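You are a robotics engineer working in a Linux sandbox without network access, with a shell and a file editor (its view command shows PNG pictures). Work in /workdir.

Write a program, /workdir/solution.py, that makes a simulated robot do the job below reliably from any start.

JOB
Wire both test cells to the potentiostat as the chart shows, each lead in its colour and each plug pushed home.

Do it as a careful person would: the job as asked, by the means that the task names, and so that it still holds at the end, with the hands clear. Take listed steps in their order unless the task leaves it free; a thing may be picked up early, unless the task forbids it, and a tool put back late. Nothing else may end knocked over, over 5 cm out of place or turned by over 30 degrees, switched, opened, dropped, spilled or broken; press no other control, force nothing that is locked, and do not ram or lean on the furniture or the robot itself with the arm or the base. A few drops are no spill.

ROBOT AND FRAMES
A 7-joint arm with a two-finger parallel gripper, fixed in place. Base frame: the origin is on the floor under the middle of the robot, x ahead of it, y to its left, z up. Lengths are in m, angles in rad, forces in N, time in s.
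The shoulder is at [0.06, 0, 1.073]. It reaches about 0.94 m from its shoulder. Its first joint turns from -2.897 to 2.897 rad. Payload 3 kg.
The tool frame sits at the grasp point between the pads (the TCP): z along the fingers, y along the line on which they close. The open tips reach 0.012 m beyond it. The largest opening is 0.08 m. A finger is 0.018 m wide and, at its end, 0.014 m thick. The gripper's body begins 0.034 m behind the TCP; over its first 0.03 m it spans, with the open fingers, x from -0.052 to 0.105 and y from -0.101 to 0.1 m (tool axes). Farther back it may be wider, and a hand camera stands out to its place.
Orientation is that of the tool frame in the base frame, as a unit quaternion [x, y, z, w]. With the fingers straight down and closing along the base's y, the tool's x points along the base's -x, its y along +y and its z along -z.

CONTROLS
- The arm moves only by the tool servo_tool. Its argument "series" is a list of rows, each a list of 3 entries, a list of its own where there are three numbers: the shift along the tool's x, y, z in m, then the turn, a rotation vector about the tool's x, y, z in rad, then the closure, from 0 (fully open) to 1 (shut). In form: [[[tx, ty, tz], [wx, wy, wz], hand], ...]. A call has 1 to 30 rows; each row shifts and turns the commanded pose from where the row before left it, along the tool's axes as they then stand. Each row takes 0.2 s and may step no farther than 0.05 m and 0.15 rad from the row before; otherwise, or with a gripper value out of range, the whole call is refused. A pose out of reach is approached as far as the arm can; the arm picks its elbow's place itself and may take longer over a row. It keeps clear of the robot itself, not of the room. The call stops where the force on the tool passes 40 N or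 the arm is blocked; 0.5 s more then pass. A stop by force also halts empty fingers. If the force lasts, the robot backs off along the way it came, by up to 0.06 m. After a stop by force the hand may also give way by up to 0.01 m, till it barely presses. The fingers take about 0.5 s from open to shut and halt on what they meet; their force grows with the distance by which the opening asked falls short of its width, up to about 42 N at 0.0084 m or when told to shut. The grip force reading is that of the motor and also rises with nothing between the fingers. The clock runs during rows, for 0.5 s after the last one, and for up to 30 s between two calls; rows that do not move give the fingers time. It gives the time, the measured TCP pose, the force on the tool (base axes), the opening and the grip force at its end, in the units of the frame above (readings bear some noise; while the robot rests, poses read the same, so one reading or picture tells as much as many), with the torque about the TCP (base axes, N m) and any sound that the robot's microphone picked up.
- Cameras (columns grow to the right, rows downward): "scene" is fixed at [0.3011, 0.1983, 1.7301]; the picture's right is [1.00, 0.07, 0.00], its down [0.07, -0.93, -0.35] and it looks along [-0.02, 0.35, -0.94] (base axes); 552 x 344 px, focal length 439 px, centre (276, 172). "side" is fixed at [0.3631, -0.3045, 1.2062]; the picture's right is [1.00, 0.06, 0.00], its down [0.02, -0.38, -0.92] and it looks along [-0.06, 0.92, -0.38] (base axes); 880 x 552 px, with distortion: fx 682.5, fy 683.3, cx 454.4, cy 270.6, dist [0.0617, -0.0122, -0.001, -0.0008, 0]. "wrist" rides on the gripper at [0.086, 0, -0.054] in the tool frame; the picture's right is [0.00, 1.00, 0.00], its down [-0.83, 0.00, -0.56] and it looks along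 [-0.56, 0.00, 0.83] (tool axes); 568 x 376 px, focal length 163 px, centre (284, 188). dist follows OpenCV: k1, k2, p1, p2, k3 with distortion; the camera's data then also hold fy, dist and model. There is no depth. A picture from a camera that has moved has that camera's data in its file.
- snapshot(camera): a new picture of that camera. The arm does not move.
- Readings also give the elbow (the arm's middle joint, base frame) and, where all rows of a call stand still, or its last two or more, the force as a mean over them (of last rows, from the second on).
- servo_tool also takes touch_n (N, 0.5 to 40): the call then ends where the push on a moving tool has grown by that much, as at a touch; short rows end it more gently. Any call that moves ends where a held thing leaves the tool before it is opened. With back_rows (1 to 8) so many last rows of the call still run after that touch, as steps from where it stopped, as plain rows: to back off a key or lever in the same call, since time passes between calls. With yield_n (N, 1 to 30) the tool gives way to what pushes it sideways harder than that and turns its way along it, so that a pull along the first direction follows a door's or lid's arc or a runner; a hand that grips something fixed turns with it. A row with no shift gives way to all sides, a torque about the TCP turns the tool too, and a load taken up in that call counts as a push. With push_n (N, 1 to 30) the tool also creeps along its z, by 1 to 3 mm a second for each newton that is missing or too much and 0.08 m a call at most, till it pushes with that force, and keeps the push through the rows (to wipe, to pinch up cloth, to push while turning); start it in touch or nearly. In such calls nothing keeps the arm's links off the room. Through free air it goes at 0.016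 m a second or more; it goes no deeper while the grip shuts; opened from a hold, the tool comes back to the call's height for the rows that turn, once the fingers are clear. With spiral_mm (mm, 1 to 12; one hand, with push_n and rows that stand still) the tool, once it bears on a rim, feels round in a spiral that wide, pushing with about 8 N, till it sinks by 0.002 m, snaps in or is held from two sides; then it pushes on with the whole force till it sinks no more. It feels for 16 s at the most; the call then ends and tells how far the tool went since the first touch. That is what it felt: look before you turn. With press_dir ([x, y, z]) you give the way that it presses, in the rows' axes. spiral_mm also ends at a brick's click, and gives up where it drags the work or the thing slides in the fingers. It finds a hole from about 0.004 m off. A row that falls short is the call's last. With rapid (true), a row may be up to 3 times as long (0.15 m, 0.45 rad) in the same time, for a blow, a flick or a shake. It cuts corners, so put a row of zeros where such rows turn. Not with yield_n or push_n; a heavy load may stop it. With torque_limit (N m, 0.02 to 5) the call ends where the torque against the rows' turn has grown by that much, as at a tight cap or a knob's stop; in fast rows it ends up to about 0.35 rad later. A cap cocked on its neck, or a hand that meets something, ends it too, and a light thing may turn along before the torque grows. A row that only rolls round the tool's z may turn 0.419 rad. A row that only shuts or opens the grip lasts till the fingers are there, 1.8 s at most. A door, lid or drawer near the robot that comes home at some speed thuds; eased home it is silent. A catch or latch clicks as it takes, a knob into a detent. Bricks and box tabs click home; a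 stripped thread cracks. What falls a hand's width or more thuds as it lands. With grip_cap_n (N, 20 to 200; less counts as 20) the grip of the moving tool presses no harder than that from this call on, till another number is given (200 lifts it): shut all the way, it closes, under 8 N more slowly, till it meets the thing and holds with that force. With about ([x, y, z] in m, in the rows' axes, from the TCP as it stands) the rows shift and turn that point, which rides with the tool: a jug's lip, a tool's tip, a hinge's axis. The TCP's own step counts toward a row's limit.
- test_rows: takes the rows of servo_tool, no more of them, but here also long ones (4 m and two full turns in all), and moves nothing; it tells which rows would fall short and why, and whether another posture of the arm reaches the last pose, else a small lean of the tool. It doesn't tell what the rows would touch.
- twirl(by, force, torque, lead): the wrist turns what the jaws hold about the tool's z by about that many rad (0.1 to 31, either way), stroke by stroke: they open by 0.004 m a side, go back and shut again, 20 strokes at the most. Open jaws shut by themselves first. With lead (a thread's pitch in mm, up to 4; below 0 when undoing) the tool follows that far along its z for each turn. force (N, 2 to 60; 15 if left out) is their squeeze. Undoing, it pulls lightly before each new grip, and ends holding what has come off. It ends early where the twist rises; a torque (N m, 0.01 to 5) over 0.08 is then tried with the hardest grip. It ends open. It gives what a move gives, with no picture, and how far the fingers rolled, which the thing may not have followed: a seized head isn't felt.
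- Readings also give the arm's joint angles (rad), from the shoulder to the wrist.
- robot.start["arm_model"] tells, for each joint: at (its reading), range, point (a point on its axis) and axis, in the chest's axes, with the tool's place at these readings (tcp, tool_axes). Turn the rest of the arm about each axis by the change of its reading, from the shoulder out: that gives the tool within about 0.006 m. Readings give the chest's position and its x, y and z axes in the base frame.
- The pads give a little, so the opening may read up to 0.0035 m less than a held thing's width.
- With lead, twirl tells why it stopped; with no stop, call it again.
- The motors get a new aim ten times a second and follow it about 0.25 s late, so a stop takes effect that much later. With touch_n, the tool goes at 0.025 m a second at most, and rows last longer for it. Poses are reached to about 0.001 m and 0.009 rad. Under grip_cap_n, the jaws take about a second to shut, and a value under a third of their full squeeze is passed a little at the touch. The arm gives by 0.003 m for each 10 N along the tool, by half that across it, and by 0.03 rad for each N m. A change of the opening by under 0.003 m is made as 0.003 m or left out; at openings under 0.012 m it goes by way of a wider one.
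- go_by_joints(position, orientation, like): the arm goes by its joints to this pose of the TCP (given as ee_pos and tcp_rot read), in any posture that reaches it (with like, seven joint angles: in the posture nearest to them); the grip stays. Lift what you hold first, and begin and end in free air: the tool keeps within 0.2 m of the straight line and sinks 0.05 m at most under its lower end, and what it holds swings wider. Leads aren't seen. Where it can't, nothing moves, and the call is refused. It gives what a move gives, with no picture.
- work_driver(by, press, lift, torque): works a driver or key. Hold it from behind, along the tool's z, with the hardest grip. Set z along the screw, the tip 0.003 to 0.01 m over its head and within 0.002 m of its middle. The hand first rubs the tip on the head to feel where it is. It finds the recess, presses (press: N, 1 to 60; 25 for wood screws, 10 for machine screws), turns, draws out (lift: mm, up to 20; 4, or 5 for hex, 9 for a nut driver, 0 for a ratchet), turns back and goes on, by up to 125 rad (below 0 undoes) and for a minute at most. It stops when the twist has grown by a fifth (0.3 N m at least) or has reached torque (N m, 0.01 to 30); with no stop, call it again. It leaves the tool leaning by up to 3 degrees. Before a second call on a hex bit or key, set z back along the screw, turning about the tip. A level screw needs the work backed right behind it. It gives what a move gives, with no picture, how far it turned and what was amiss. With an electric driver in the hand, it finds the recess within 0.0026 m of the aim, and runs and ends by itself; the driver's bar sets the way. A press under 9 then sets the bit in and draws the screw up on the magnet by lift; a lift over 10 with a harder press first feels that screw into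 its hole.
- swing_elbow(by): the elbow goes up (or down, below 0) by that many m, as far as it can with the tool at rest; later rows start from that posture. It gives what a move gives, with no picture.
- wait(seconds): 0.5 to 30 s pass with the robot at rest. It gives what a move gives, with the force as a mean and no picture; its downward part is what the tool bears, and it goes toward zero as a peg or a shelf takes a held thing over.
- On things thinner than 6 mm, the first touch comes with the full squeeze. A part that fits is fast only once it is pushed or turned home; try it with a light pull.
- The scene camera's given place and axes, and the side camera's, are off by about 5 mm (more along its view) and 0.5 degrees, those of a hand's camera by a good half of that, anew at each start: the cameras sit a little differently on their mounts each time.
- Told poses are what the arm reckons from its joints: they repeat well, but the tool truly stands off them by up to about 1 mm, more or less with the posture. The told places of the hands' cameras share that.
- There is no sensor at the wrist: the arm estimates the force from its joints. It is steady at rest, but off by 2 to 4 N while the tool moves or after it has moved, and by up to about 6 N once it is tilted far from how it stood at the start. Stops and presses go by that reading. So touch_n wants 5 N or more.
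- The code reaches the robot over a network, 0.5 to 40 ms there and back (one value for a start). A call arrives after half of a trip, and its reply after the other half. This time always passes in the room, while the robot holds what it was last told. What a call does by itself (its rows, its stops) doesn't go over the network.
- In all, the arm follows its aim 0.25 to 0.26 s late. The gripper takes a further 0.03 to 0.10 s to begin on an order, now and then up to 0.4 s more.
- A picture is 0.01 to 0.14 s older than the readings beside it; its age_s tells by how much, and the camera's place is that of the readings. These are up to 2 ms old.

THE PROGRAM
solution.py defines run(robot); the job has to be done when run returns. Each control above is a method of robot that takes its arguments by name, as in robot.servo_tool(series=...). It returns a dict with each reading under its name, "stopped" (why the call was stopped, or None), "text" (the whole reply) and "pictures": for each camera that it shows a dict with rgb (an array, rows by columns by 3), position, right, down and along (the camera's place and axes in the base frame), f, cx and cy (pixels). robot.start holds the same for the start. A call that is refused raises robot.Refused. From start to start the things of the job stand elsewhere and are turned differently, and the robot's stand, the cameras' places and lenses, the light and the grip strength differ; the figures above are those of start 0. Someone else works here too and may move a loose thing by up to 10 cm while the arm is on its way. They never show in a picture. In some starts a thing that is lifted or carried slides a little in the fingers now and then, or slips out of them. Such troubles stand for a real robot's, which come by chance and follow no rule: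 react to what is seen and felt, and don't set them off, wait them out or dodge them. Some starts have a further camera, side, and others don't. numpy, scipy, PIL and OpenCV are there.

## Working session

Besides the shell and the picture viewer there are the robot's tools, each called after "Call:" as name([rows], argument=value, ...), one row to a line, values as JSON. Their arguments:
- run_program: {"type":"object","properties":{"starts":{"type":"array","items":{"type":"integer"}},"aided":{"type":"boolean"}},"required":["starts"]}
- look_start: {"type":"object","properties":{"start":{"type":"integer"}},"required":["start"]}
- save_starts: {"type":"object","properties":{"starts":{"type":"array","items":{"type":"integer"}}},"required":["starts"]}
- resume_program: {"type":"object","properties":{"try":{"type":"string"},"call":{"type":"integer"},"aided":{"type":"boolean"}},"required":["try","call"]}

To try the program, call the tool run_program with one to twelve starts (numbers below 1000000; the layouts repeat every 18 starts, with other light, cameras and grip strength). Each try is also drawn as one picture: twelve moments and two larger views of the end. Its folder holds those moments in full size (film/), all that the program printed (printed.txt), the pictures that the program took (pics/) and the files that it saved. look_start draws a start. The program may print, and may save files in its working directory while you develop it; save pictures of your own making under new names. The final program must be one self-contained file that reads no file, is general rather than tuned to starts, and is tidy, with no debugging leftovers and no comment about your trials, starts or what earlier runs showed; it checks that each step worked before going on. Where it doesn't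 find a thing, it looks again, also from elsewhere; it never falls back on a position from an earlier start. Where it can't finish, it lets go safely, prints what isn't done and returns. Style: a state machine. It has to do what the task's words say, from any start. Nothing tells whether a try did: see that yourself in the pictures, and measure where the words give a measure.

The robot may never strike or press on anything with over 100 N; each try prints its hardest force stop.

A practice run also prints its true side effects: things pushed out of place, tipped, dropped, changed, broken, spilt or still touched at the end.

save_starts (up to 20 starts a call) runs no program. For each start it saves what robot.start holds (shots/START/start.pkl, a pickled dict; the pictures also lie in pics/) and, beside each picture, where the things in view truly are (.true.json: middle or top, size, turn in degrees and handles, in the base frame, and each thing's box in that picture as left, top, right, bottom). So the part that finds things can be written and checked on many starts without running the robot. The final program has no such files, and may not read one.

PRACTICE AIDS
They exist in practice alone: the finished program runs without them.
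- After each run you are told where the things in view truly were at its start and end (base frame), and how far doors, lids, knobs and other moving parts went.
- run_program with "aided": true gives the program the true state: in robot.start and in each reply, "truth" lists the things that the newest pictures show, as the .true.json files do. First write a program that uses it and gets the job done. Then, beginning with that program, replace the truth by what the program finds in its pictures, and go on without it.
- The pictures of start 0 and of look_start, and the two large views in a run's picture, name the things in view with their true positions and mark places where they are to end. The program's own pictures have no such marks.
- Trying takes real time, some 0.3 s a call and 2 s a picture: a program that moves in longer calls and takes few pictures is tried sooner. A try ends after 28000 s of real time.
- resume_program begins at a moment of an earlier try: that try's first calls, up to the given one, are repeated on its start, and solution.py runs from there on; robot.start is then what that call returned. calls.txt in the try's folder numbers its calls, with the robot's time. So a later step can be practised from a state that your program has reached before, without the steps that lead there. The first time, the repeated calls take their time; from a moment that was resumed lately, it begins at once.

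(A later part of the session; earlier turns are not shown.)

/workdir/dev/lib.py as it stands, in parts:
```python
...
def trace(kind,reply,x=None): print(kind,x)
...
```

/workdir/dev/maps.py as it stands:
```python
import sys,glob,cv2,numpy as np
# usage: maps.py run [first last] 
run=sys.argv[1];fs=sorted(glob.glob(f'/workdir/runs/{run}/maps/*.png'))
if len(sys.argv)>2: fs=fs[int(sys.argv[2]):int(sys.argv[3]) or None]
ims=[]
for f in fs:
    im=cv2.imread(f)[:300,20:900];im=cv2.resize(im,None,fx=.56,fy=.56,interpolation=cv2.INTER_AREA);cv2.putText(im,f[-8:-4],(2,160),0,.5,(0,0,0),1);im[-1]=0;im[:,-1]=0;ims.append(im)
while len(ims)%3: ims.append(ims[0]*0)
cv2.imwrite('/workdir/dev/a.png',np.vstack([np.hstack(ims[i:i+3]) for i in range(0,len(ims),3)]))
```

Call:
run_program(starts=[1,3,4,9,10,11,12,13,14,15,16,17], aided=true)

```text
start 1: the program ran to its end; ended at 842 s after 477 calls; force stops 0; side effects: none; picture: runs/014_start1/film.png
truly, at the start (base frame, m): green lead middle [0.323, 0.482, 0.739]; green plug middle [0.371, 0.584, 0.743], turned -41.0 degrees; green plug middle [0.416, 0.545, 0.743], turned -41.0 degrees; blue lead middle [0.381, 0.368, 0.739]; blue plug middle [0.452, 0.455, 0.743], turned -55.0 degrees; blue plug middle [0.487, 0.406, 0.743], turned -55.0 degrees; red lead middle [0.194, 0.575, 0.739]; red plug middle [0.245, 0.675, 0.743], turned -42.0 degrees; red plug middle [0.29, 0.635, 0.743], turned -42.0 degrees; green lead middle [0.693, 0.094, 0.739]; green plug middle [0.735, 0.197, 0.743], turned -38.0 degrees; green plug middle [0.783, 0.161, 0.743], turned -38.0 degrees; blue lead middle [0.445, 0.276, 0.739]; blue plug middle [0.507, 0.369, 0.743], turned -50.0 degrees; blue plug middle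 [0.546, 0.323, 0.743], turned -50.0 degrees; red lead middle [0.566, 0.235, 0.739]
truly, at the end (base frame, m): green lead middle [0.357, 0.509, 0.758]; green plug middle [0.377, 0.631, 0.78], turned -45.0 degrees; green plug middle [0.479, 0.529, 0.78], turned -45.0 degrees; blue lead middle [0.365, 0.517, 0.764]; blue plug middle [0.349, 0.659, 0.78], turned -45.0 degrees; blue plug middle [0.508, 0.501, 0.78], turned -45.0 degrees; red lead middle [0.408, 0.477, 0.779]; red plug middle [0.536, 0.472, 0.78], turned -45.0 degrees; red plug middle [0.405, 0.603, 0.78], turned -45.0 degrees; green lead middle [0.597, 0.288, 0.778]; green plug middle [0.723, 0.285, 0.78], turned -45.0 degrees; green plug middle [0.593, 0.416, 0.78], turned -45.0 degrees; blue lead middle [0.637, 0.245, 0.764]; blue plug middle [0.621, 0.387, 0.78], turned -45.0 degrees; blue plug middle [0.78, 0.228, 0.78], turned -46.0 degrees; red lead middle [0.629, 0.237, 0.758]
Both cells are wired and all plugs are home.

start 3: the program ran to its end; ended at 763 s after 428 calls; force stops 0; side effects: none; picture: runs/014_start3/film.png
truly, at the start (base frame, m): green lead middle [0.38, 0.362, 0.739]; green plug middle [0.475, 0.421, 0.743], turned -74.0 degrees; green plug middle [0.492, 0.364, 0.743], turned -74.0 degrees; blue lead middle [0.426, 0.281, 0.739]; blue plug middle [0.536, 0.304, 0.743], turned -94.0 degrees; blue plug middle [0.532, 0.244, 0.743], turned -94.0 degrees; red lead middle [0.4, 0.566, 0.739]; red plug middle [0.512, 0.554, 0.743], turned -112.0 degrees; red plug middle [0.49, 0.498, 0.743], turned -112.0 degrees; green lead middle [0.423, -0.114, 0.739]; green plug middle [0.531, -0.084, 0.743], turned -90.0 degrees; green plug middle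 [0.531, -0.144, 0.743], turned -90.0 degrees; blue lead middle [0.404, 0.082, 0.739]; blue plug middle [0.473, 0.172, 0.743], turned -53.0 degrees; blue plug middle [0.507, 0.122, 0.743], turned -56.0 degrees; red lead middle [0.434, 0.057, 0.74]
truly, at the end (base frame, m): green lead middle [0.513, 0.408, 0.757]; green plug middle [0.613, 0.48, 0.78], turned -90.0 degrees; green plug middle [0.613, 0.335, 0.78], turned -90.0 degrees; blue lead middle [0.524, 0.408, 0.764]; blue plug middle [0.613, 0.52, 0.78], turned -90.0 degrees; blue plug middle [0.613, 0.295, 0.78], turned -90.0 degrees; red lead middle [0.525, 0.349, 0.778]; red plug middle [0.613, 0.255, 0.78], turned -90.0 degrees; red plug middle [0.613, 0.44, 0.78], turned -90.0 degrees; green lead middle [0.526, 0.082, 0.779]; green plug middle [0.613, -0.01, 0.78], turned -90.0 degrees; green plug middle [0.613, 0.175, 0.78], turned -90.0 degrees; blue lead middle [0.524, 0.024, 0.763]; blue plug middle [0.613, 0.135, 0.78], turned -89.0 degrees; blue plug middle [0.613, -0.09, 0.78], turned -91.0 degrees; red lead middle [0.518, 0.032, 0.758]
Both cells are wired and all plugs are home.

start 4: the program ran to its end; ended at 915 s after 510 calls; force stops 0; side effects: none; picture: runs/014_start4/film.png
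truly, at the start (base frame, m): green lead middle [0.063, 0.5, 0.739]; green plug middle [0.12, 0.596, 0.743], turned -47.0 degrees; green plug middle [0.161, 0.553, 0.743], turned -47.0 degrees; blue lead middle [0.183, 0.499, 0.739]; blue plug middle [0.22, 0.605, 0.743], turned -35.0 degrees; blue plug middle [0.269, 0.57, 0.743], turned -35.0 degrees; red lead middle [0.081, 0.625, 0.739]; red plug middle [0.103, 0.735, 0.743], turned -27.0 degrees; red plug middle [0.156, 0.708, 0.743], turned -27.0 degrees; green lead middle [0.355, 0.215, 0.739]; green plug middle [0.429, 0.299, 0.743], turned -57.0 degrees; green plug middle [0.462, 0.249, 0.743], turned -57.0 degrees; blue lead middle [0.238, 0.442, 0.739]; blue plug middle [0.294, 0.54, 0.743], turned -45.0 degrees; blue plug middle [0.336, 0.497, 0.743], turned -45.0 degrees; red lead middle [0.392, 0.329, 0.739]
truly, at the end (base frame, m): green lead middle [0.144, 0.654, 0.759]; green plug middle [0.165, 0.773, 0.78], turned -45.0 degrees; green plug middle [0.267, 0.67, 0.78], turned -45.0 degrees; blue lead middle [0.152, 0.662, 0.759]; blue plug middle [0.137, 0.801, 0.78], turned -45.0 degrees; blue plug middle [0.295, 0.642, 0.78], turned -46.0 degrees; red lead middle [0.198, 0.616, 0.777]; red plug middle [0.324, 0.614, 0.78], turned -45.0 degrees; red plug middle [0.193, 0.744, 0.78], turned -45.0 degrees; green lead middle [0.381, 0.431, 0.774]; green plug middle [0.511, 0.426, 0.78], turned -45.0 degrees; green plug middle [0.381, 0.557, 0.78], turned -45.0 degrees; blue lead middle [0.427, 0.392, 0.77]; blue plug middle [0.568, 0.37, 0.78], turned -46.0 degrees; blue plug middle [0.409, 0.529, 0.78], turned -45.0 degrees; red lead middle [0.424, 0.373, 0.758]
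A plug had to be drawn clear first.
A plug had to be drawn clear first.
Both cells are wired and all plugs are home.

start 9: the program ran to its end; ended at 1275 s after 747 calls; force stops 0; side effects: none; picture: runs/014_start9/film.png
truly, at the start (base frame, m): green lead middle [0.587, 0.058, 0.739]; green plug middle [0.679, -0.007, 0.743], turned -141.0 degrees; green plug middle [0.632, -0.045, 0.743], turned -141.0 degrees; blue lead middle [0.562, -0.074, 0.739]; blue plug middle [0.668, -0.112, 0.743], turned -125.0 degrees; blue plug middle [0.634, -0.161, 0.743], turned -125.0 degrees; red lead middle [0.696, 0.113, 0.739]; red plug middle [0.801, 0.073, 0.743], turned -126.0 degrees; red plug middle [0.765, 0.025, 0.743], turned -126.0 degrees; green lead middle [0.238, -0.34, 0.739]; green plug middle [0.347, -0.368, 0.743], turned -120.0 degrees; green plug middle [0.316, -0.42, 0.743], turned -120.0 degrees; blue lead middle [0.451, -0.185, 0.739]; blue plug middle [0.561, -0.201, 0.743], turned -113.0 degrees; blue plug middle [0.541, -0.253, 0.743], turned -114.0 degrees; red lead middle [0.344, -0.309, 0.74]
truly, at the end (base frame, m): green lead middle [0.686, -0.039, 0.759]; green plug middle [0.808, -0.059, 0.78], turned -135.0 degrees; green plug middle [0.706, -0.161, 0.78], turned -135.0 degrees; blue lead middle [0.694, -0.047, 0.763]; blue plug middle [0.836, -0.03, 0.78], turned -135.0 degrees; blue plug middle [0.677, -0.189, 0.78], turned -135.0 degrees; red lead middle [0.654, -0.089, 0.778]; red plug middle [0.649, -0.218, 0.78], turned -135.0 degrees; red plug middle [0.78, -0.087, 0.78], turned -135.0 degrees; green lead middle [0.464, -0.277, 0.78]; green plug middle [0.462, -0.405, 0.78], turned -135.0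 degrees; green plug middle [0.592, -0.274, 0.78], turned -134.0 degrees; blue lead middle [0.421, -0.318, 0.766]; blue plug middle [0.564, -0.303, 0.78], turned -135.0 degrees; blue plug middle [0.405, -0.461, 0.78], turned -136.0 degrees; red lead middle [0.424, -0.318, 0.765]
The fingers met something on their way.
The fingers met something on their way.
A plug had to be drawn clear first.
A plug had to be drawn clear first.
The plug does not sit in the fingers as it should.
A plug had to be drawn clear first.
A plug had to be drawn clear first.
Both cells are wired and all plugs are home.

start 10: the program ran to its end; ended at 1005 s after 586 calls; force stops 0; side effects: none; picture: runs/014_start10/film.png
truly, at the start (base frame, m): green lead middle [0.008, 0.5, 0.739]; green plug middle [0.028, 0.611, 0.743], turned -26.0 degrees; green plug middle [0.082, 0.584, 0.743], turned -26.0 degrees; blue lead middle [0.15, 0.506, 0.739]; blue plug middle [0.179, 0.615, 0.743], turned -31.0 degrees; blue plug middle [0.23, 0.584, 0.743], turned -31.0 degrees; red lead middle [-0.108, 0.66, 0.739]; red plug middle [-0.028, 0.739, 0.743], turned -61.0 degrees; red plug middle [0.001, 0.686, 0.743], turned -61.0 degrees; green lead middle [0.27, 0.222, 0.739]; green plug middle [0.36, 0.289, 0.743], turned -69.0 degrees; green plug middle [0.381, 0.234, 0.743], turned -69.0 degrees; blue lead middle [0.201, 0.45, 0.743]; blue plug middle [0.255, 0.548, 0.743], turned -45.0 degrees; blue plug middle [0.297, 0.506, 0.743], turned -45.0 degrees; red lead middle [0.19, 0.322, 0.739]
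truly, at the end (base frame, m): green lead middle [0.074, 0.652, 0.758]; green plug middle [0.094, 0.773, 0.78], turned -45.0 degrees; green plug middle [0.196, 0.67, 0.78], turned -45.0 degrees; blue lead middle [0.082, 0.659, 0.762]; blue plug middle [0.066, 0.801, 0.78], turned -45.0 degrees; blue plug middle [0.225, 0.642, 0.78], turned -45.0 degrees; red lead middle [0.124, 0.618, 0.778]; red plug middle [0.253, 0.614, 0.78], turned -45.0 degrees; red plug middle [0.122, 0.745, 0.78], turned -45.0 degrees; green lead middle [0.311, 0.427, 0.779]; green plug middle [0.44, 0.426, 0.78], turned -45.0 degrees; green plug middle [0.31, 0.557, 0.78], turned -45.0 degrees; blue lead middle [0.353, 0.386, 0.766]; blue plug middle [0.338, 0.529, 0.78], turned -45.0 degrees; blue plug middle [0.497, 0.37, 0.78], turned -45.0 degrees; red lead middle [0.35, 0.375, 0.759]
The fingers met something on their way.
The fingers did not shut on the plug alone.
Both cells are wired and all plugs are home.

start 11: the program ran to its end; ended at 849 s after 544 calls; force stops 0; side effects: none; picture: runs/014_start11/film.png
truly, at the start (base frame, m): green lead middle [0.068, 0.526, 0.739]; green plug middle [0.118, 0.626, 0.743], turned -42.0 degrees; green plug middle [0.163, 0.586, 0.743], turned -42.0 degrees; blue lead middle [0.161, 0.446, 0.739]; blue plug middle [0.2, 0.551, 0.743], turned -36.0 degrees; blue plug middle [0.249, 0.516, 0.743], turned -36.0 degrees; red lead middle [-0.093, 0.554, 0.738]; red plug middle [-0.029, 0.646, 0.743], turned -50.0 degrees; red plug middle [0.009, 0.6, 0.743], turned -50.0 degrees; green lead middle [0.329, 0.177, 0.739]; green plug middle [0.402, 0.262, 0.743], turned -56.0 degrees; green plug middle [0.435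, 0.213, 0.743], turned -56.0 degrees; blue lead middle [0.229, 0.333, 0.739]; blue plug middle [0.257, 0.441, 0.743], turned -30.0 degrees; blue plug middle [0.309, 0.411, 0.743], turned -30.0 degrees; red lead middle [0.267, 0.258, 0.739]
truly, at the end (base frame, m): green lead middle [0.11, 0.616, 0.757]; green plug middle [0.129, 0.738, 0.78], turned -45.0 degrees; green plug middle [0.232, 0.635, 0.78], turned -45.0 degrees; blue lead middle [0.117, 0.624, 0.763]; blue plug middle [0.101, 0.766, 0.78], turned -45.0 degrees; blue plug middle [0.26, 0.607, 0.78], turned -46.0 degrees; red lead middle [0.162, 0.581, 0.778]; red plug middle [0.288, 0.578, 0.78], turned -45.0 degrees; red plug middle [0.158, 0.709, 0.78], turned -44.0 degrees; green lead middle [0.346, 0.394, 0.779]; green plug middle [0.476, 0.391, 0.78], turned -45.0 degrees; green plug middle [0.345, 0.522, 0.78], turned -45.0 degrees; blue lead middle [0.39, 0.351, 0.764]; blue plug middle [0.373, 0.493, 0.78], turned -45.0 degrees; blue plug middle [0.532, 0.334, 0.78], turned -45.0 degrees; red lead middle [0.382, 0.343, 0.758]
A plug had to be drawn clear first.
Both cells are wired and all plugs are home.

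start 12: the program ran to its end; ended at 725 s after 407 calls; force stops 0; side effects: none; picture: runs/014_start12/film.png
truly, at the start (base frame, m): green lead middle [0.375, 0.466, 0.739]; green plug middle [0.494, 0.473, 0.743], turned -97.0 degrees; green plug middle [0.468, 0.428, 0.743], turned -93.0 degrees; blue lead middle [0.444, 0.341, 0.739]; blue plug middle [0.556, 0.345, 0.743], turned -104.0 degrees; blue plug middle [0.543, 0.286, 0.743], turned -104.0 degrees; red lead middle [0.41, 0.634, 0.739]; red plug middle [0.519, 0.61, 0.743], turned -118.0 degrees; red plug middle [0.492, 0.556, 0.743], turned -118.0 degrees; green lead middle [0.368, 0.035, 0.739]; green plug middle [0.477, 0.01, 0.743], turned -119.0 degrees; green plug middle [0.448, -0.042, 0.743], turned -119.0 degrees; blue lead middle [0.393, 0.2, 0.739]; blue plug middle [0.499, 0.237, 0.743], turned -86.0 degrees; blue plug middle [0.503, 0.177, 0.743], turned -86.0 degrees; red lead middle [0.454, 0.048, 0.745]
truly, at the end (base frame, m): green lead middle [0.513, 0.458, 0.758]; green plug middle [0.613, 0.53, 0.78], turned -90.0 degrees; green plug middle [0.613, 0.385, 0.78], turned -90.0 degrees; blue lead middle [0.524, 0.458, 0.764]; blue plug middle [0.613, 0.57, 0.78], turned -90.0 degrees; blue plug middle [0.613, 0.345, 0.78], turned -90.0 degrees; red lead middle [0.525, 0.398, 0.778]; red plug middle [0.613, 0.305, 0.78], turned -90.0 degrees; red plug middle [0.613, 0.49, 0.78], turned -90.0 degrees; green lead middle [0.528, 0.133, 0.781]; green plug middle [0.613, 0.04, 0.78], turned -90.0 degrees; green plug middle [0.613, 0.225, 0.78], turned -90.0 degrees; blue lead middle [0.522, 0.072, 0.771]; blue plug middle [0.613, 0.185, 0.78],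 turned -90.0 degrees; blue plug middle [0.613, -0.04, 0.78], turned -90.0 degrees; red lead middle [0.513, 0.07, 0.761]
Both cells are wired and all plugs are home.

start 13: the program ran to its end; ended at 1020 s after 587 calls; force stops 0; side effects: none; picture: runs/014_start13/film.png
truly, at the start (base frame, m): green lead middle [0.016, 0.521, 0.739]; green plug middle [0.054, 0.626, 0.743], turned -36.0 degrees; green plug middle [0.103, 0.591, 0.743], turned -36.0 degrees; blue lead middle [0.111, 0.45, 0.739]; blue plug middle [0.158, 0.552, 0.743], turned -40.0 degrees; blue plug middle [0.204, 0.514, 0.743], turned -40.0 degrees; red lead middle [-0.093, 0.779, 0.738]; red plug middle [0.011, 0.821, 0.743], turned -83.0 degrees; red plug middle [0.018, 0.762, 0.743], turned -83.0 degrees; green lead middle [0.387, 0.252, 0.739]; green plug middle [0.417, 0.361, 0.743], turned -31.0 degrees; green plug middle [0.468, 0.33, 0.743], turned -31.0 degrees; blue lead middle [0.238, 0.415, 0.739]; blue plug middle [0.277, 0.519, 0.743], turned -35.0 degrees; blue plug middle [0.327, 0.485, 0.743], turned -35.0 degrees; red lead middle [0.277, 0.296, 0.739]
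truly, at the end (base frame, m): green lead middle [0.074, 0.651, 0.757]; green plug middle [0.094, 0.773, 0.78], turned -45.0 degrees; green plug middle [0.196, 0.67, 0.78], turned -45.0 degrees; blue lead middle [0.082, 0.658, 0.764]; blue plug middle [0.066, 0.801, 0.78], turned -45.0 degrees; blue plug middle [0.225, 0.642, 0.78], turned -45.0 degrees; red lead middle [0.124, 0.617, 0.778]; red plug middle [0.253, 0.614, 0.78], turned -45.0 degrees; red plug middle [0.122, 0.744, 0.78], turned -45.0 degrees; green lead middle [0.316, 0.434, 0.767]; green plug middle [0.44, 0.426, 0.78], turned -45.0 degrees; green plug middle [0.31, 0.557, 0.78], turned -45.0 degrees; blue lead middle [0.353, 0.387, 0.766]; blue plug middle [0.338, 0.529, 0.78], turned -45.0 degrees; blue plug middle [0.497, 0.37, 0.78], turned -45.0 degrees; red lead middle [0.346, 0.378, 0.762]
A plug had to be drawn clear first.
A plug had to be drawn clear first.
A plug had to be drawn clear first.
Both cells are wired and all plugs are home.

start 14: the program ran to its end; ended at 2078 s after 1287 calls; force stops 0; side effects: none; picture: runs/014_start14/film.png
truly, at the start (base frame, m): green lead middle [0.441, 0.424, 0.739]; green plug middle [0.544, 0.468, 0.743], turned -83.0 degrees; green plug middle [0.551, 0.408, 0.743], turned -83.0 degrees; blue lead middle [0.434, 0.301, 0.74]; blue plug middle [0.535, 0.343, 0.743], turned -84.0 degrees; blue plug middle [0.547, 0.289, 0.743], turned -83.0 degrees; red lead middle [0.327, 0.588, 0.738]; red plug middle [0.436, 0.561, 0.743], turned -119.0 degrees; red plug middle [0.407, 0.509, 0.743], turned -119.0 degrees; green lead middle [0.431, -0.075, 0.739]; green plug middle [0.523, -0.011, 0.743], turned -71.0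 degrees; green plug middle [0.543, -0.068, 0.743], turned -71.0 degrees; blue lead middle [0.461, 0.234, 0.74]; blue plug middle [0.568, 0.237, 0.743], turned -108.0 degrees; blue plug middle [0.563, 0.175, 0.743], turned -105.0 degrees; red lead middle [0.429, 0.066, 0.739]
truly, at the end (base frame, m): green lead middle [0.522, 0.458, 0.763]; green plug middle [0.613, 0.53, 0.78], turned -90.0 degrees; green plug middle [0.612, 0.385, 0.78], turned -90.0 degrees; blue lead middle [0.531, 0.479, 0.76]; blue plug middle [0.609, 0.578, 0.779], turned -96.0 degrees; blue plug middle [0.546, 0.406, 0.748], turned -144.0 degrees; red lead middle [0.517, 0.394, 0.759]; red plug middle [0.611, 0.49, 0.78], turned -90.0 degrees; red plug middle [0.612, 0.305, 0.78], turned -90.0 degrees; green lead middle [0.527, 0.132, 0.776]; green plug middle [0.613, 0.04, 0.78], turned -90.0 degrees; green plug middle [0.613, 0.225, 0.78], turned -90.0 degrees; blue lead middle [0.492, 0.199, 0.739]; blue plug middle [0.402, 0.085, 0.743], turned -163.0 degrees; blue plug middle [0.45, 0.325, 0.743], turned 75.0 degrees; red lead middle [0.513, 0.074, 0.758]
A plug had to be drawn clear first.
A plug had to be drawn clear first.
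A plug had to be drawn clear first.
A cord caught on the hand.
The fingers met something on their way.
The fingers did not shut on the plug alone.
A cord caught on the hand.
The plug caught on something or slipped.
The plug does not sit in the fingers as it should.
The fingers met something on their way.
A cord caught on the hand.
The fingers did not shut on the plug alone.
The plug is out of reach.
The plug caught on something or slipped.
The plug is out of reach.
The plug does not sit in the fingers as it should.
A plug had to be drawn clear first.
The plug did not go in.
The plug caught on something or slipped.
The fingers met something on their way.
A cord caught on the hand.
Not done: blue socket 1, blue socket 5, blue socket 8, blue socket 12

start 15: the program ran to its end; ended at 812 s after 446 calls; force stops 0; side effects: none; picture: runs/014_start15/film.png
truly, at the start (base frame, m): green lead middle [0.078, 0.617, 0.739]; green plug middle [0.154, 0.7, 0.743], turned -58.0 degrees; green plug middle [0.185, 0.649, 0.743], turned -58.0 degrees; blue lead middle [0.169, 0.514, 0.739]; blue plug middle [0.237, 0.604, 0.743], turned -53.0 degrees; blue plug middle [0.273, 0.556, 0.743], turned -53.0 degrees; red lead middle [-0.04, 0.641, 0.739]; red plug middle [0.023, 0.734, 0.743], turned -50.0 degrees; red plug middle [0.062, 0.688, 0.743], turned -50.0 degrees; green lead middle [0.412, 0.269, 0.739]; green plug middle [0.507, 0.325, 0.743], turned -75.0 degrees; green plug middle [0.524, 0.267, 0.743], turned -75.0 degrees; blue lead middle [0.27, 0.365, 0.739]; blue plug middle [0.31, 0.47, 0.743], turned -36.0 degrees; blue plug middle [0.358, 0.434, 0.743], turned -36.0 degrees; red lead middle [0.365, 0.253, 0.74]
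truly, at the end (base frame, m): green lead middle [0.145, 0.651, 0.757]; green plug middle [0.165, 0.773, 0.78], turned -45.0 degrees; green plug middle [0.267, 0.67, 0.78], turned -45.0 degrees; blue lead middle [0.152, 0.659, 0.764]; blue plug middle [0.137, 0.801, 0.78], turned -45.0 degrees; blue plug middle [0.295, 0.642, 0.78], turned -45.0 degrees; red lead middle [0.195, 0.617, 0.778]; red plug middle [0.324, 0.614, 0.78], turned -45.0 degrees; red plug middle [0.193, 0.744, 0.78], turned -45.0 degrees; green lead middle [0.384, 0.428, 0.779]; green plug middle [0.511, 0.426, 0.78], turned -45.0 degrees; green plug middle [0.38, 0.557, 0.78], turned -45.0 degrees; blue lead middle [0.425, 0.386, 0.764]; blue plug middle [0.409, 0.529, 0.78], turned -45.0 degrees; blue plug middle [0.568, 0.37, 0.78], turned -45.0 degrees; red lead middle [0.417, 0.378, 0.758]
Both cells are wired and all plugs are home.

start 16: the program ran to its end; ended at 811 s after 463 calls; force stops 0; side effects: none; picture: runs/014_start16/film.png
truly, at the start (base frame, m): green lead middle [0.035, 0.484, 0.739]; green plug middle [0.067, 0.592, 0.743], turned -33.0 degrees; green plug middle [0.118, 0.559, 0.743], turned -33.0 degrees; blue lead middle [0.147, 0.501, 0.739]; blue plug middle [0.178, 0.609, 0.743], turned -32.0 degrees; blue plug middle [0.229, 0.578, 0.743], turned -32.0 degrees; red lead middle [0.022, 0.611, 0.739]; red plug middle [0.028, 0.723, 0.743], turned -19.0 degrees; red plug middle [0.085, 0.704, 0.743], turned -19.0 degrees; green lead middle [0.382, 0.173, 0.74]; green plug middle [0.442, 0.269, 0.743], turned -48.0 degrees; green plug middle [0.482, 0.222, 0.743], turned -48.0 degrees; blue lead middle [0.171, 0.398, 0.739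]; blue plug middle [0.271, 0.449, 0.743], turned -78.0 degrees; blue plug middle [0.283, 0.39, 0.743], turned -78.0 degrees; red lead middle [0.374, 0.267, 0.739]
truly, at the end (base frame, m): green lead middle [0.106, 0.618, 0.763]; green plug middle [0.13, 0.737, 0.78], turned -45.0 degrees; green plug middle [0.232, 0.635, 0.78], turned -45.0 degrees; blue lead middle [0.118, 0.622, 0.766]; blue plug middle [0.101, 0.766, 0.78], turned -45.0 degrees; blue plug middle [0.26, 0.607, 0.78], turned -45.0 degrees; red lead middle [0.166, 0.586, 0.767]; red plug middle [0.289, 0.578, 0.78], turned -45.0 degrees; red plug middle [0.158, 0.709, 0.78], turned -45.0 degrees; green lead middle [0.348, 0.393, 0.778]; green plug middle [0.476, 0.391, 0.78], turned -45.0 degrees; green plug middle [0.345, 0.522, 0.78], turned -45.0 degrees; blue lead middle [0.39, 0.35, 0.764]; blue plug middle [0.373, 0.493, 0.78], turned -45.0 degrees; blue plug middle [0.532, 0.334, 0.78], turned -45.0 degrees; red lead middle [0.382, 0.343, 0.758]
Both cells are wired and all plugs are home.

start 17: the program ran to its end; ended at 889 s after 500 calls; force stops 0; side effects: none; picture: runs/014_start17/film.png
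truly, at the start (base frame, m): green lead middle [-0.047, 0.545, 0.739]; green plug middle [0.045, 0.609, 0.743], turned -71.0 degrees; green plug middle [0.064, 0.552, 0.743], turned -71.0 degrees; blue lead middle [0.101, 0.502, 0.739]; blue plug middle [0.173, 0.588, 0.743], turned -56.0 degrees; blue plug middle [0.207, 0.539, 0.743], turned -56.0 degrees; red lead middle [-0.097, 0.715, 0.739]; red plug middle [-0.006, 0.781, 0.743], turned -70.0 degrees; red plug middle [0.015, 0.724, 0.743], turned -70.0 degrees; green lead middle [0.358, 0.247, 0.739]; green plug middle [0.396, 0.352, 0.743], turned -36.0 degrees; green plug middle [0.445, 0.317, 0.743], turned -36.0 degrees; blue lead middle [0.24, 0.407, 0.739]; blue plug middle [0.257, 0.517, 0.743], turned -27.0 degrees; blue plug middle [0.312, 0.493, 0.743], turned -24.0 degrees; red lead middle [0.227, 0.353, 0.74]
truly, at the end (base frame, m): green lead middle [0.075, 0.651, 0.757]; green plug middle [0.094, 0.773, 0.78], turned -45.0 degrees; green plug middle [0.196, 0.67, 0.78], turned -45.0 degrees; blue lead middle [0.082, 0.658, 0.763]; blue plug middle [0.066, 0.801, 0.78], turned -45.0 degrees; blue plug middle [0.225, 0.642, 0.78], turned -45.0 degrees; red lead middle [0.126, 0.619, 0.777]; red plug middle [0.253, 0.614, 0.78], turned -45.0 degrees; red plug middle [0.122, 0.744, 0.78], turned -45.0 degrees; green lead middle [0.315, 0.435, 0.768]; green plug middle [0.44, 0.426, 0.78], turned -45.0 degrees; green plug middle [0.31, 0.557, 0.78], turned -45.0 degrees; blue lead middle [0.355, 0.387, 0.761]; blue plug middle [0.338, 0.529, 0.78], turned -45.0 degrees; blue plug middle [0.497, 0.37, 0.78], turned -45.0 degrees; red lead middle [0.346, 0.378, 0.759]
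A plug had to be drawn clear first.
Both cells are wired and all plugs are home.
```

```bash
cd /workdir; rm -rf src_014; cp -r src src_014; cat > dev/sum2.sh <<'E'
#!/bin/bash
# moves, setbacks and sounds only
grep -E "^(move|SETBACK|survey)| pop|STATE unhook" /workdir/runs/$1/trace.txt | sed -E 's/np.float64\(([^)]*)\)/\1/g; s/array\(//g; s/Hold\(//; s/(lean|along|raised|opening|twist|slide|roll|flipped)=//g; s/ +/ /g; s/([0-9]\.[0-9]{3})[0-9]+/\1/g; s/: the force on the tool changed.*//; s/, -?0\. *, -?0\. *\]\)//g; s/ real [0-9]+//' | awk '/^survey/{printf "%s ",$2;next}{print}' | cut -c1-${2:-170}
E
chmod +x dev/sum2.sh; dev/sum2.sh 014_start14; cd dev; python maps.py 014_start14 0 27
```

```text
[30] move ([-0.202, -0.084, 0.008 , 0.128, 'green socket 2', 0.860, 0.25, -0.007, 0.001, 0.03, 0, 0.0, 0.0, False), [-0.265, -0.014, 0.044, 0. )
[71] move ([-0.139, -0.067, 0.008 , -0.554, 'green socket 4', 1.557, 0.35, -0.011, 0.001, 0.03, 0, 0.0, 0.0, False), [-0.12 , -0.015 , 0.045, 0. )
[112] move ([ 0.277, -0.103, 0.008 , 0.322, False, 1.468, 0.25, -0.003, 0.001, 0.03, 0, 0.0, 0, False), [ 0.277, -0.16 , 0.008 , 0. )
[148] move ([ 0.089 , -0.064, 0.008 , -0.270, False, 2.713, 0.25, -0.003, 0.001, 0.03, 0, 0.0, 0, False), [ 0.029, -0.14 , 0.008, 0. )
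[184] move ([ 0.029, -0.083, 0.008 , -0.418, False, 6.742, 0.25, 0.012, 0.001, 0.04, 0.4, 0.0, 0, False), [-0.010, -0.16 , 0.008 , 0. )
[222] move ([ 0.218, -0.087, 0.008 , 0.094, 'red socket 11', 0.860, 0.25, -0.007, 0.001, 0.03, 0, 0.0, 0.0, False), [ 0.264, -0.014, 0.045, 0. )
[263] move ([ 0.150, -0.085, 0.008 , 0.591, 'red socket 9', 1.737, 0.25, -0.011, 0.001, 0.03, 0, 0.0, 0.0, False), [ 0.12 , -0.015 , 0.045, 0. )
[302] move ([-0.074, -0.157, 0.008 , -0.029, 'TUG', 10.334, 0.05, 0.0, 0.001, 0.016, 0, 0.0, 0.0, False), [-0.075, -0.237, 0.008 , -0.029)
SETBACK A plug had to be drawn clear first.
[336] move ([-0.092, -0.161, 0.008 , 0.303, 'blue socket 1', 1.160, 0.15, -0.003, 0.001, 0.03, 0, 0.0, 0.0, False), [-0.305, -0.014, 0.044, 0. )
[375] move ([-0.078 , -0.139, 0.008 , -1.307, False, 13.812, 0.42, -0.003, 0.004, 0.04, 0.4, 0.0, 0, False), [-0.178, -0.08 , 0.008, 0. )
SETBACK A plug had to be drawn clear first.
[411] move ([-0.197, -0.112, 0.008 , -0.141, 'TUG', 25.958, 0.05, 0.0, 0.001, 0.016, 0, 0.0, 0.0, True), [-0.202 , -0.192, 0.008 , -0.141)
SETBACK A plug had to be drawn clear first.
STATE unhook
 [426] t644.6 p[0.475, 0.462, 0.811] F[1.7, 1.4, 0.8] gap0.079 pop {'touch_n': 10} stopped in row 5
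SETBACK A cord caught on the hand.
[451] move ([-0.089, -0.074, 0.008 , -0.528, 'green socket 4', 0.860, 0.25, -0.011, 0.001, 0.03, 0, 0.0, 0.0, False), [-0.12 , -0.015 , 0.045, 0. )
[492] move ([-0.173, -0.064, 0.009, -0.188, -0.083, -0. ]), 'blue socket 5', 5.104, 0.35, -0.003, 0.004, 0.023, 0, 0.0, 0.0, False), [-0.08 , -0.015 , 0.045, 0. , 0. , 0.
[533] move ([ 0.268, -0.150, 0.008 , 0.570, 'green socket 10', 1.260, 0.25, -0.003, 0.001, 0.03, 0, 0.0, 0.0, False), [ 0.224, -0.014, 0.045, 0. )
[574] move ([ 0.330, -0.079, 0.008 , -0.568, 'green socket 7', 2.46, 0.25, -0.007, 0.001, 0.04, 0.4, 0.0, 0.0, False), [ 0.04 , -0.015 , 0.045, 0. )
[615] move ([-0.152, -0.095, 0.008 , -0.556, False, 13.133, 0.42, 0.012, 0.001, 0.023, 0, 0.0, 0, False), [-0.152, -0.2 , 0.008 , 0. )
SETBACK The fingers met something on their way.
[650] move ([-0.153, -0.092, 0.008 , -0.545, False, 12.484, 0.25, -0.003, 0.001, 0.03, 0, -0.05, -0.2, False), [-0.153, -0.2 , 0.008 , 0. )
SETBACK The fingers did not shut on the plug alone.
[686] move ([-0.150, -0.093, 0.008 , -0.610, False, 13.241, 0.25, -0.026, 0.004, 0.03, 0, -0.04, 0, False), [-0.150, -0.2 , 0.008 , 0. )
[723] move ([-0.150, -0.095, 0.008 , -0.521, False, 11.046, 0.42, -0.003, 0.004, 0.034, 0.2, -0.05, 0, False), [-0.150, -0.2 , 0.008 , 0. )
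STATE unhook
SETBACK A cord caught on the hand.
[764] move ([-0.080, -0.015, 0.047, -0.026, 0.246, 0. ]), 'blue socket 12', 6.196, 0.25, -0.003, 0.001, 0.023, 0, -0.03, 0.0, False), [ 0.304, -0.014, 0.045, 0. )
 [777] t1195.0 p[0.580, 0.343, 0.788] F[-0.1, -1.4, 0.3] [-0.27, -1.54, 0.34] gap0.015 pop 
SETBACK The plug caught on something or slipped.
[805] move ([ 0.003, -0.122, 0.008 , -0.468, 'blue socket 5', 2.533, 0.35, -0.003, 0.001, 0.03, 0, 0.0, 0.0, False), [-0.08 , -0.015 , 0.045, 0. , 0. , 0.3 ]))
[844] move ([-0.272, -0.217, 0.008 , -0.215 , 'red socket 3', 4.716, 0.25, -0.011, 0.001, 0.04, 0.4, 0.0, 0.0, False), [-0.225, -0.014, 0.044, 0. )
SETBACK The plug does not sit in the fingers as it should.
[881] move ([-0.314, -0.179, 0.008 , 0.832, 'red socket 3', 2.836, 0.25, -0.003, 0.001, 0.03, 0, 0.0, 0.0, False), [-0.225, -0.014, 0.044, 0. )
[910] move ([-0.121, -0.153, 0.011, -0.052, 0.125 , -0. ]), 'red socket 6', 3.109, 0.25, -0.003, 0.001, 0.034, -0.2, 0.0, 0.0, False), [-0.04 , -0.015 , 0.045, 0. )
[939] move ([-0.080, -0.014, 0.046, -0.008, 0.267, -0. ]), 'blue socket 12', 10.970, 0.15, -0.011, 0.001, 0.023, 0, -0.05, 0.0, False), [ 0.304, -0.014, 0.045, 0. )
SETBACK The fingers met something on their way.
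STATE unhook
SETBACK A cord caught on the hand.
[965] move ([-0.079, -0.015, 0.047, -0.002 , 0.233, -0. ]), 'blue socket 12', 12.268, 0.25, -0.007, 0.004, 0.023, 0, -0.05, 0.0, False), [ 0.304, -0.014, 0.045, 0. )
SETBACK The fingers did not shut on the plug alone.
[989] SETBACK The plug is out of reach.
[1005] move ([-0.079, -0.014, 0.047, -0.028, 0.241, -0. ]), 'blue socket 12', 12.467, 0.15, -0.007, 0.004, 0.023, 0, -0.05, 0.0, False), [ 0.304, -0.014, 0.045, 0. )
 [1016] t1616.7 p[0.575, 0.343, 0.790] F[2.4, 0.2, -0.3] [2.18, 0.06, -0.16] gap0.015 pop 
SETBACK The plug caught on something or slipped.
[1034] SETBACK The plug is out of reach.
[1050] move ([-0.026, -0.080, 0.008 , 0.012, 'blue socket 5', 7.795, 0.15, -0.007, 0.001, 0.03, 0, -0.04, 0.0, False), [-0.08 , -0.015 , 0.045, 0. )
SETBACK The plug does not sit in the fingers as it should.
[1088] move ([-0.120, -0.148, 0.008 , -1.639, False, 26.657, 0.25, 0.026, 0.001, 0.04, -0.4, 0.02, 0, True), [-0.200, -0.2 , 0.008 , 0. )
SETBACK A plug had to be drawn clear first.
[1115] move ([-0.108 , -0.110, 0.008 , -0.630, 'blue socket 5', 8.056, 0.35, -0.003, 0.001, 0.034, 0.2, 0.04, 0.0, False), [-0.08 , -0.015 , 0.045, 0. )
[1147] move ([-0.079, -0.014, 0.047, -0.002, 0.261, -0. ]), 'blue socket 12', 12.893, 0.35, -0.003, 0.001, 0.023, 0, 0.0, 0.0, False), [ 0.304, -0.014, 0.045, 0. )
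 [1159] t1879.0 p[0.578, 0.344, 0.79] F[0.9, -2.0, -0.1] [0.66, -2.02, -0.13] gap0.015 pop 
 [1160] t1898.5 p[0.561, -0.001, 0.822] F[-1.2, -2.3, -0.2] [-1.16, -2.26, -0.05] gap0.015 pop {'touch_n': 12} 
SETBACK The plug did not go in.
[1204] move ([-0.313, -0.019, 0.044, -0.080, 0.085, -0. ]), 'blue socket 1', 6.076, 0.25, -0.011, 0.004, 0.03, 0, -0.05, 0.0, False), [-0.305, -0.014, 0.044, 0. )
SETBACK The plug caught on something or slipped.
[1232] move ([-0.313, -0.02 , 0.043, -0.083, 0.085, 0. ]), 'blue socket 1', 8.166, 0.25, -0.011, 0.001, 0.04, -0.4, -0.05, 0.0, False), [-0.305, -0.014, 0.044, 0. )
SETBACK The fingers met something on their way.
STATE unhook
SETBACK A cord caught on the hand.
```

View /workdir/dev/a.png

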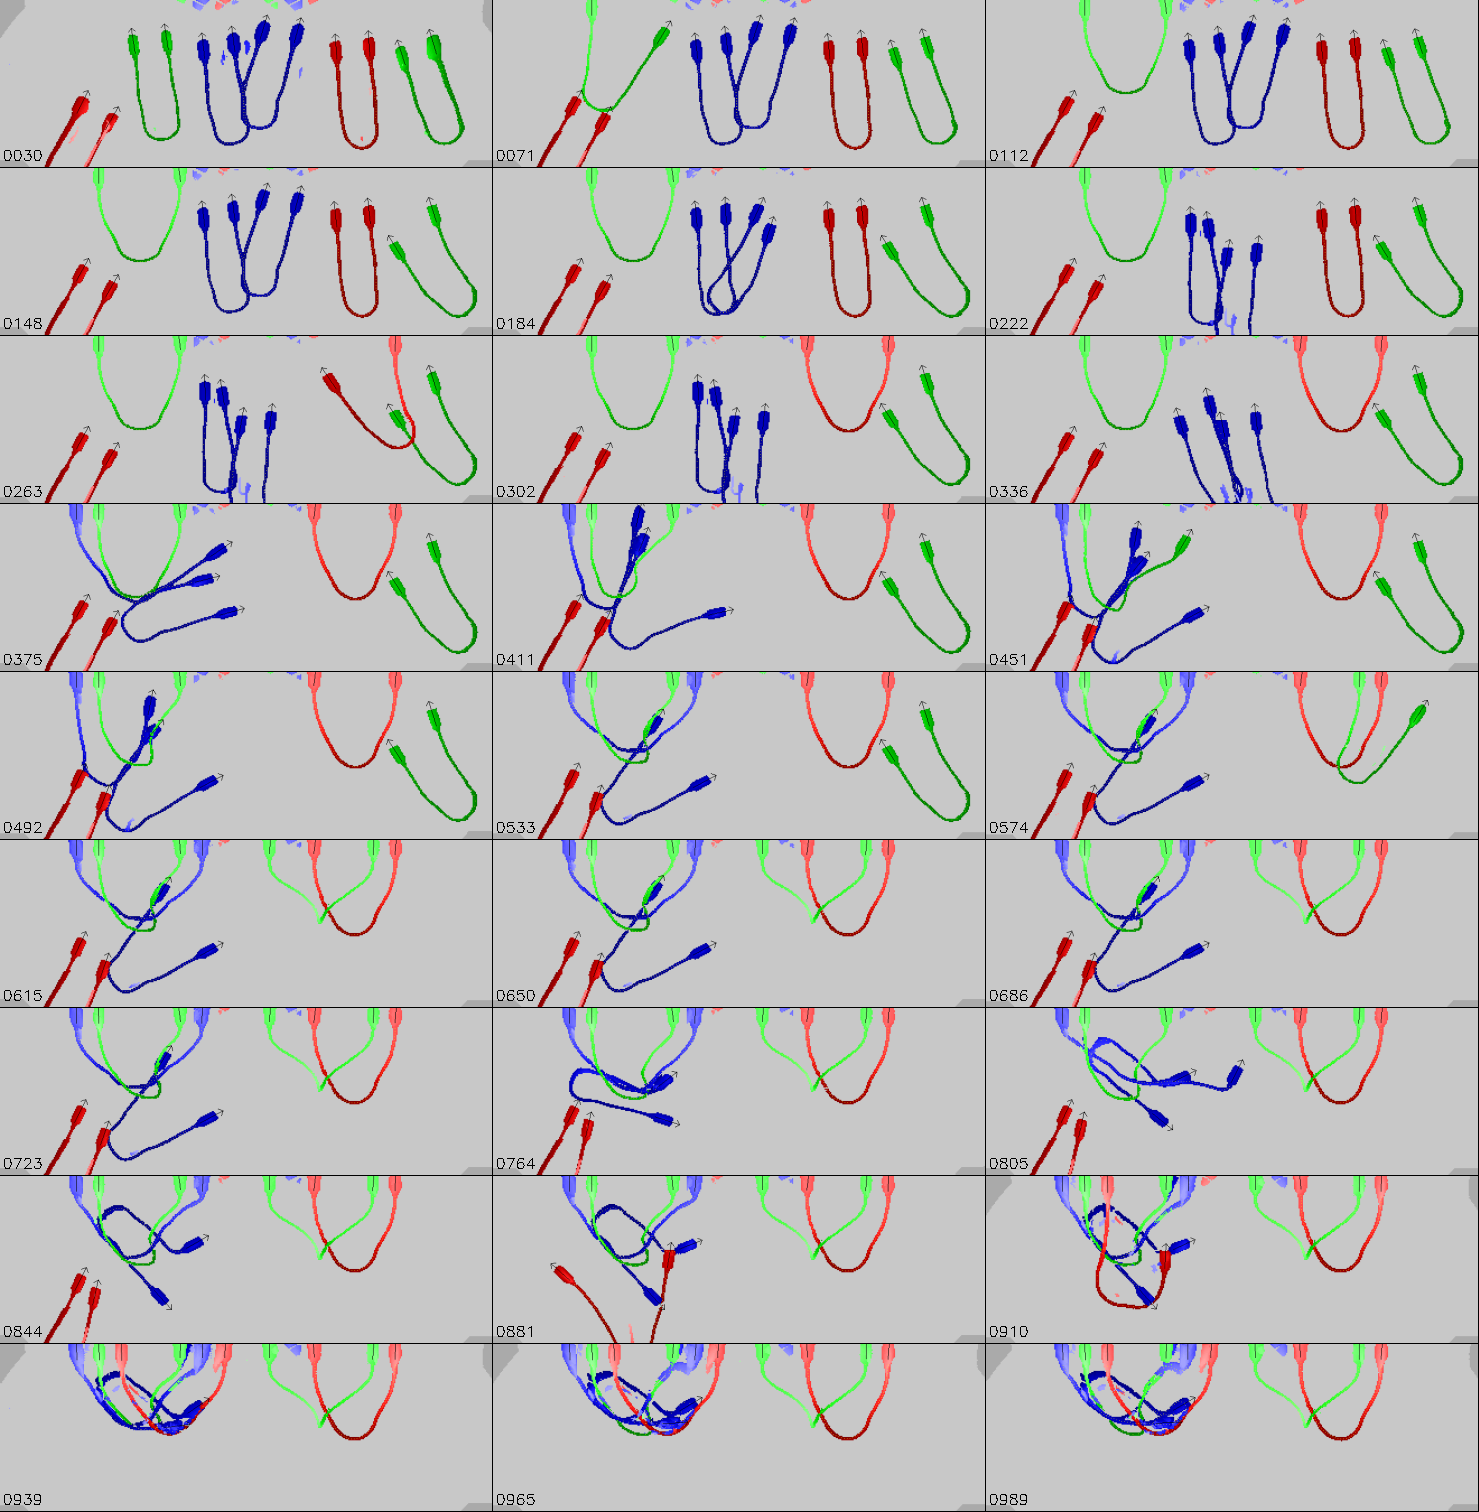

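```bash
cd /workdir && T=runs/014_start14/trace.txt; show(){ sed -n "/^  \[$1\]/,/^  \[$2\]/p" $T | grep -E "^  \[|STATE|SETBACK" | sed -E 's/ \[-?[0-9.]+, -?[0-9.]+, -?[0-9.]+\] gap/ gap/; s/: the force on the tool changed.*//' | cut -c1-140; echo; }; show 416 429; show 691 700; show 728 742; grep -E "^pairs \(2|^survey" $T | grep -B1 -E "survey \[(30|222|302|336|375|411|451|492|533|615|764|805|844|939|1147)\]" | cut -c1-200 | grep -v "^--"
```

```text
  [416] t616.8 p[0.565, 0.4905, 0.8451] F[0.1, -0.8, 0.4] gap0.0798   
  [417] look
STATE take
  [418] t624.0 p[0.5119, 0.4612, 0.8035] F[-0.7, 0.0, 0.6] gap0.0498   
  [419] look
  [420] t625.1 p[0.5119, 0.4615, 0.7938] F[-0.7, 0.6, 1.3] gap0.0159   
  [421] t629.2 p[0.5119, 0.4613, 0.7505] F[0.9, -0.9, 4.4] gap0.0159  {'touch_n': 7} 
  [422] t630.1 p[0.5122, 0.4609, 0.7505] F[2.7, -2.4, 4.1] gap0.003   
STATE shift
  [423] t633.5 p[0.4584, 0.4634, 0.7536] F[5.3, -1.9, 0.8]  gap0.003  {'touch_n': 8} stopped in row 4
  [424] t639.9 p[0.4608, 0.4627, 0.7549] F[3.9, -0.9, 1.4] gap0.0141   
SETBACK A plug had to be drawn clear first.
  [425] t643.0 p[0.4609, 0.4643, 0.8077] F[6.2, -1.1, -1.3]  gap0.0183  {'touch_n': 7} stopped in row 3
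STATE unhook
  [426] t644.6 p[0.4757, 0.4621, 0.811] F[1.7, 1.4, 0.8]  gap0.0798 pop {'touch_n': 10} stopped in row 5
  [427] t649.3 p[0.5439, 0.4122, 0.8248] F[0.6, 1.2, -0.4] gap0.0801  {'touch_n': 10} 
  [428] t654.3 p[0.5441, 0.5122, 0.8254] F[1.5, 1.4, -0.8] gap0.0801  {'touch_n': 10} 
  [429] t659.0 p[0.5045, 0.4631, 0.8955] F[0.0, -0.6, 1.0] gap0.0801  {'touch_n': 7} 

  [691] t1054.9 p[0.561, 0.4594, 0.845] F[0.3, 0.4, -0.1] gap0.0798   
  [692] look
STATE take
  [693] t1059.4 p[0.477, 0.4524, 0.8087] F[-0.5, -0.6, 0.0] gap0.0498   
  [694] look
  [695] t1060.6 p[0.477, 0.4526, 0.7984] F[-0.1, 0.2, 0.2] gap0.0297   
  [696] t1064.5 p[0.4777, 0.4519, 0.7536] F[-0.5, -1.6, 0.2] gap0.0297  {'touch_n': 7} 
  [697] t1068.2 p[0.5102, 0.4289, 0.7544] F[-0.2, -1.3, 1.9] gap0.0297  {'touch_n': 7} 
  [698] t1069.5 p[0.5102, 0.4291, 0.7547] F[-0.8, -1.6, 4.4] gap0.0063   
STATE shift
  [699] t1071.5 p[0.4931, 0.4239, 0.7581] F[3.9, -1.3, 0.7]  gap0.006  {'touch_n': 8} stopped in row 3
  [700] t1073.2 p[0.4937, 0.4235, 0.7582] F[0.0, -0.1, 0.0] gap0.0261   

  [728] t1111.8 p[0.557, 0.4595, 0.845] F[1.1, -0.2, -0.8] gap0.0798   
  [729] look
STATE take
  [730] t1115.9 p[0.4781, 0.4308, 0.8093] F[-0.5, -0.8, 0.4] gap0.0498   
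  [731] look
  [732] t1117.1 p[0.4775, 0.4315, 0.7991] F[0.3, -2.3, 0.9] gap0.0339   
  [733] t1121.0 p[0.4785, 0.4313, 0.7552] F[0.1, -1.1, 0.9] gap0.0339  {'touch_n': 7} 
  [734] t1125.4 p[0.5252, 0.4147, 0.7551] F[-1.5, -2.2, 1.0] gap0.0339  {'touch_n': 7} 
  [735] t1126.3 p[0.5255, 0.4152, 0.7564] F[-1.2, -2.0, 3.4] gap0.0147   
STATE shift
  [736] t1129.6 p[0.4734, 0.4137, 0.7592] F[4.7, -2.4, -0.9]  gap0.0144  {'touch_n': 8} stopped in row 3
  [737] t1130.9 p[0.4733, 0.4133, 0.7599] F[3.0, -2.0, -0.9] gap0.0255   
  [738] t1134.0 p[0.4747, 0.4131, 0.8107] F[4.3, -2.9, -2.5]  gap0.0252  {'touch_n': 7} stopped in row 3
STATE unhook
  [739] t1137.8 p[0.5416, 0.4155, 0.8261] F[-0.7, 0.7, 0.4] gap0.0801  {'touch_n': 10} 
  [740] t1140.8 p[0.5442, 0.3635, 0.8256] F[0.4, 0.9, -0.7] gap0.0801  {'touch_n': 10} 
  [741] t1145.7 p[0.5439, 0.4636, 0.8248] F[-0.3, -1.1, 1.2] gap0.0801  {'touch_n': 10} 
  [742] t1150.4 p[0.5041, 0.4139, 0.8959] F[1.5, -1.5, -0.5] gap0.0801  {'touch_n': 7} 

pairs (2, [(170.9, [5.6, 5.1], [68, 68]), (179.0, [11.4, 7.0], [72, 64]), (765.4, [277.3, 288.2], [78, 27])])
survey [30] real 66
pairs (2, [(146.5, [5.8, 6.1], [67, 67]), (176.4, [25.1, 17.9], [77, 59]), (602.0, [264.2, 205.2], [79, 61])])
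survey [222] real 466
pairs (2, [(146.3, [5.9, 6.2], [67, 68]), (173.7, [17.3, 24.7], [60, 77]), (610.0, [206.2, 271.2], [61, 78])])
survey [302] real 656
pairs (2, [(144.6, [6.0, 5.2], [68, 67]), (163.5, [21.6, 14.7], [76, 60]), (784.9, [321.0, 292.5], [74, 80])])
survey [336] real 722
pairs (2, [(151.8, [15.9, 22.2], [60, 76]), (171.4, [4.2, 48.2], [67, 64]), (1024.3, [351.5, 696.2], [68, 9])])
survey [375] real 825
pairs (2, [(129.9, [4.5, 6.0], [67, 68]), (151.9, [13.6, 18.9], [61, 75]), (1726.1, [2041.3, 499.2], [48, 15])])
survey [411] real 910
pairs (2, [(128.4, [4.7, 5.7], [67, 68]), (153.9, [14.2, 20.2], [60, 76]), (1672.3, [1324.1, 514.0], [61, 15])])
survey [451] real 1092
pairs (2, [(125.1, [4.8, 5.8], [67, 68]), (150.9, [15.0, 20.6], [60, 76]), (1675.2, [1357.6, 520.4], [53, 14])])
survey [492] real 1245
pairs (2, [(121.3, [5.6, 7.7], [66, 68]), (1051.8, [101.3, 1124.3], [44, 33]), (1412.8, [1035.4, 234.0], [41, 32])])
survey [533] real 1410
pairs (2, [(125.7, [5.4, 7.7], [66, 68]), (1057.2, [101.1, 1126.2], [44, 33]), (1417.9, [1072.5, 234.1], [40, 33])])
survey [615] real 1653
pairs (2, [(590.5, [107.5, 314.9], [43, 34]), (648.0, [241.8, 235.4], [40, 32]), (707.3, [4.8, 668.5], [66, 7])])
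survey [764] real 2051
pairs (2, [(115.9, [6.3, 7.8], [68, 67]), (553.8, [88.8, 293.2], [46, 29]), (576.4, [64.2, 348.8], [49, 35])])
survey [805] real 2199
pairs (2, [(124.2, [6.3, 7.7], [66, 68]), (435.9, [97.5, 182.8], [45, 36]), (606.7, [49.9, 399.4], [52, 38])])
survey [844] real 2311
pairs (2, [(426.8, [108.5, 95.1], [43, 47]), (444.2, [42.0, 183.7], [53, 36]), (741.9, [5.0, 587.4], [66, 14])])
survey [939] real 2608
pairs (2, [(347.4, [152.5, 6.9], [43, 67]), (347.9, [75.6, 81.4], [48, 66]), (471.9, [30.3, 239.2], [56, 34])])
survey [1147] real 3280
```

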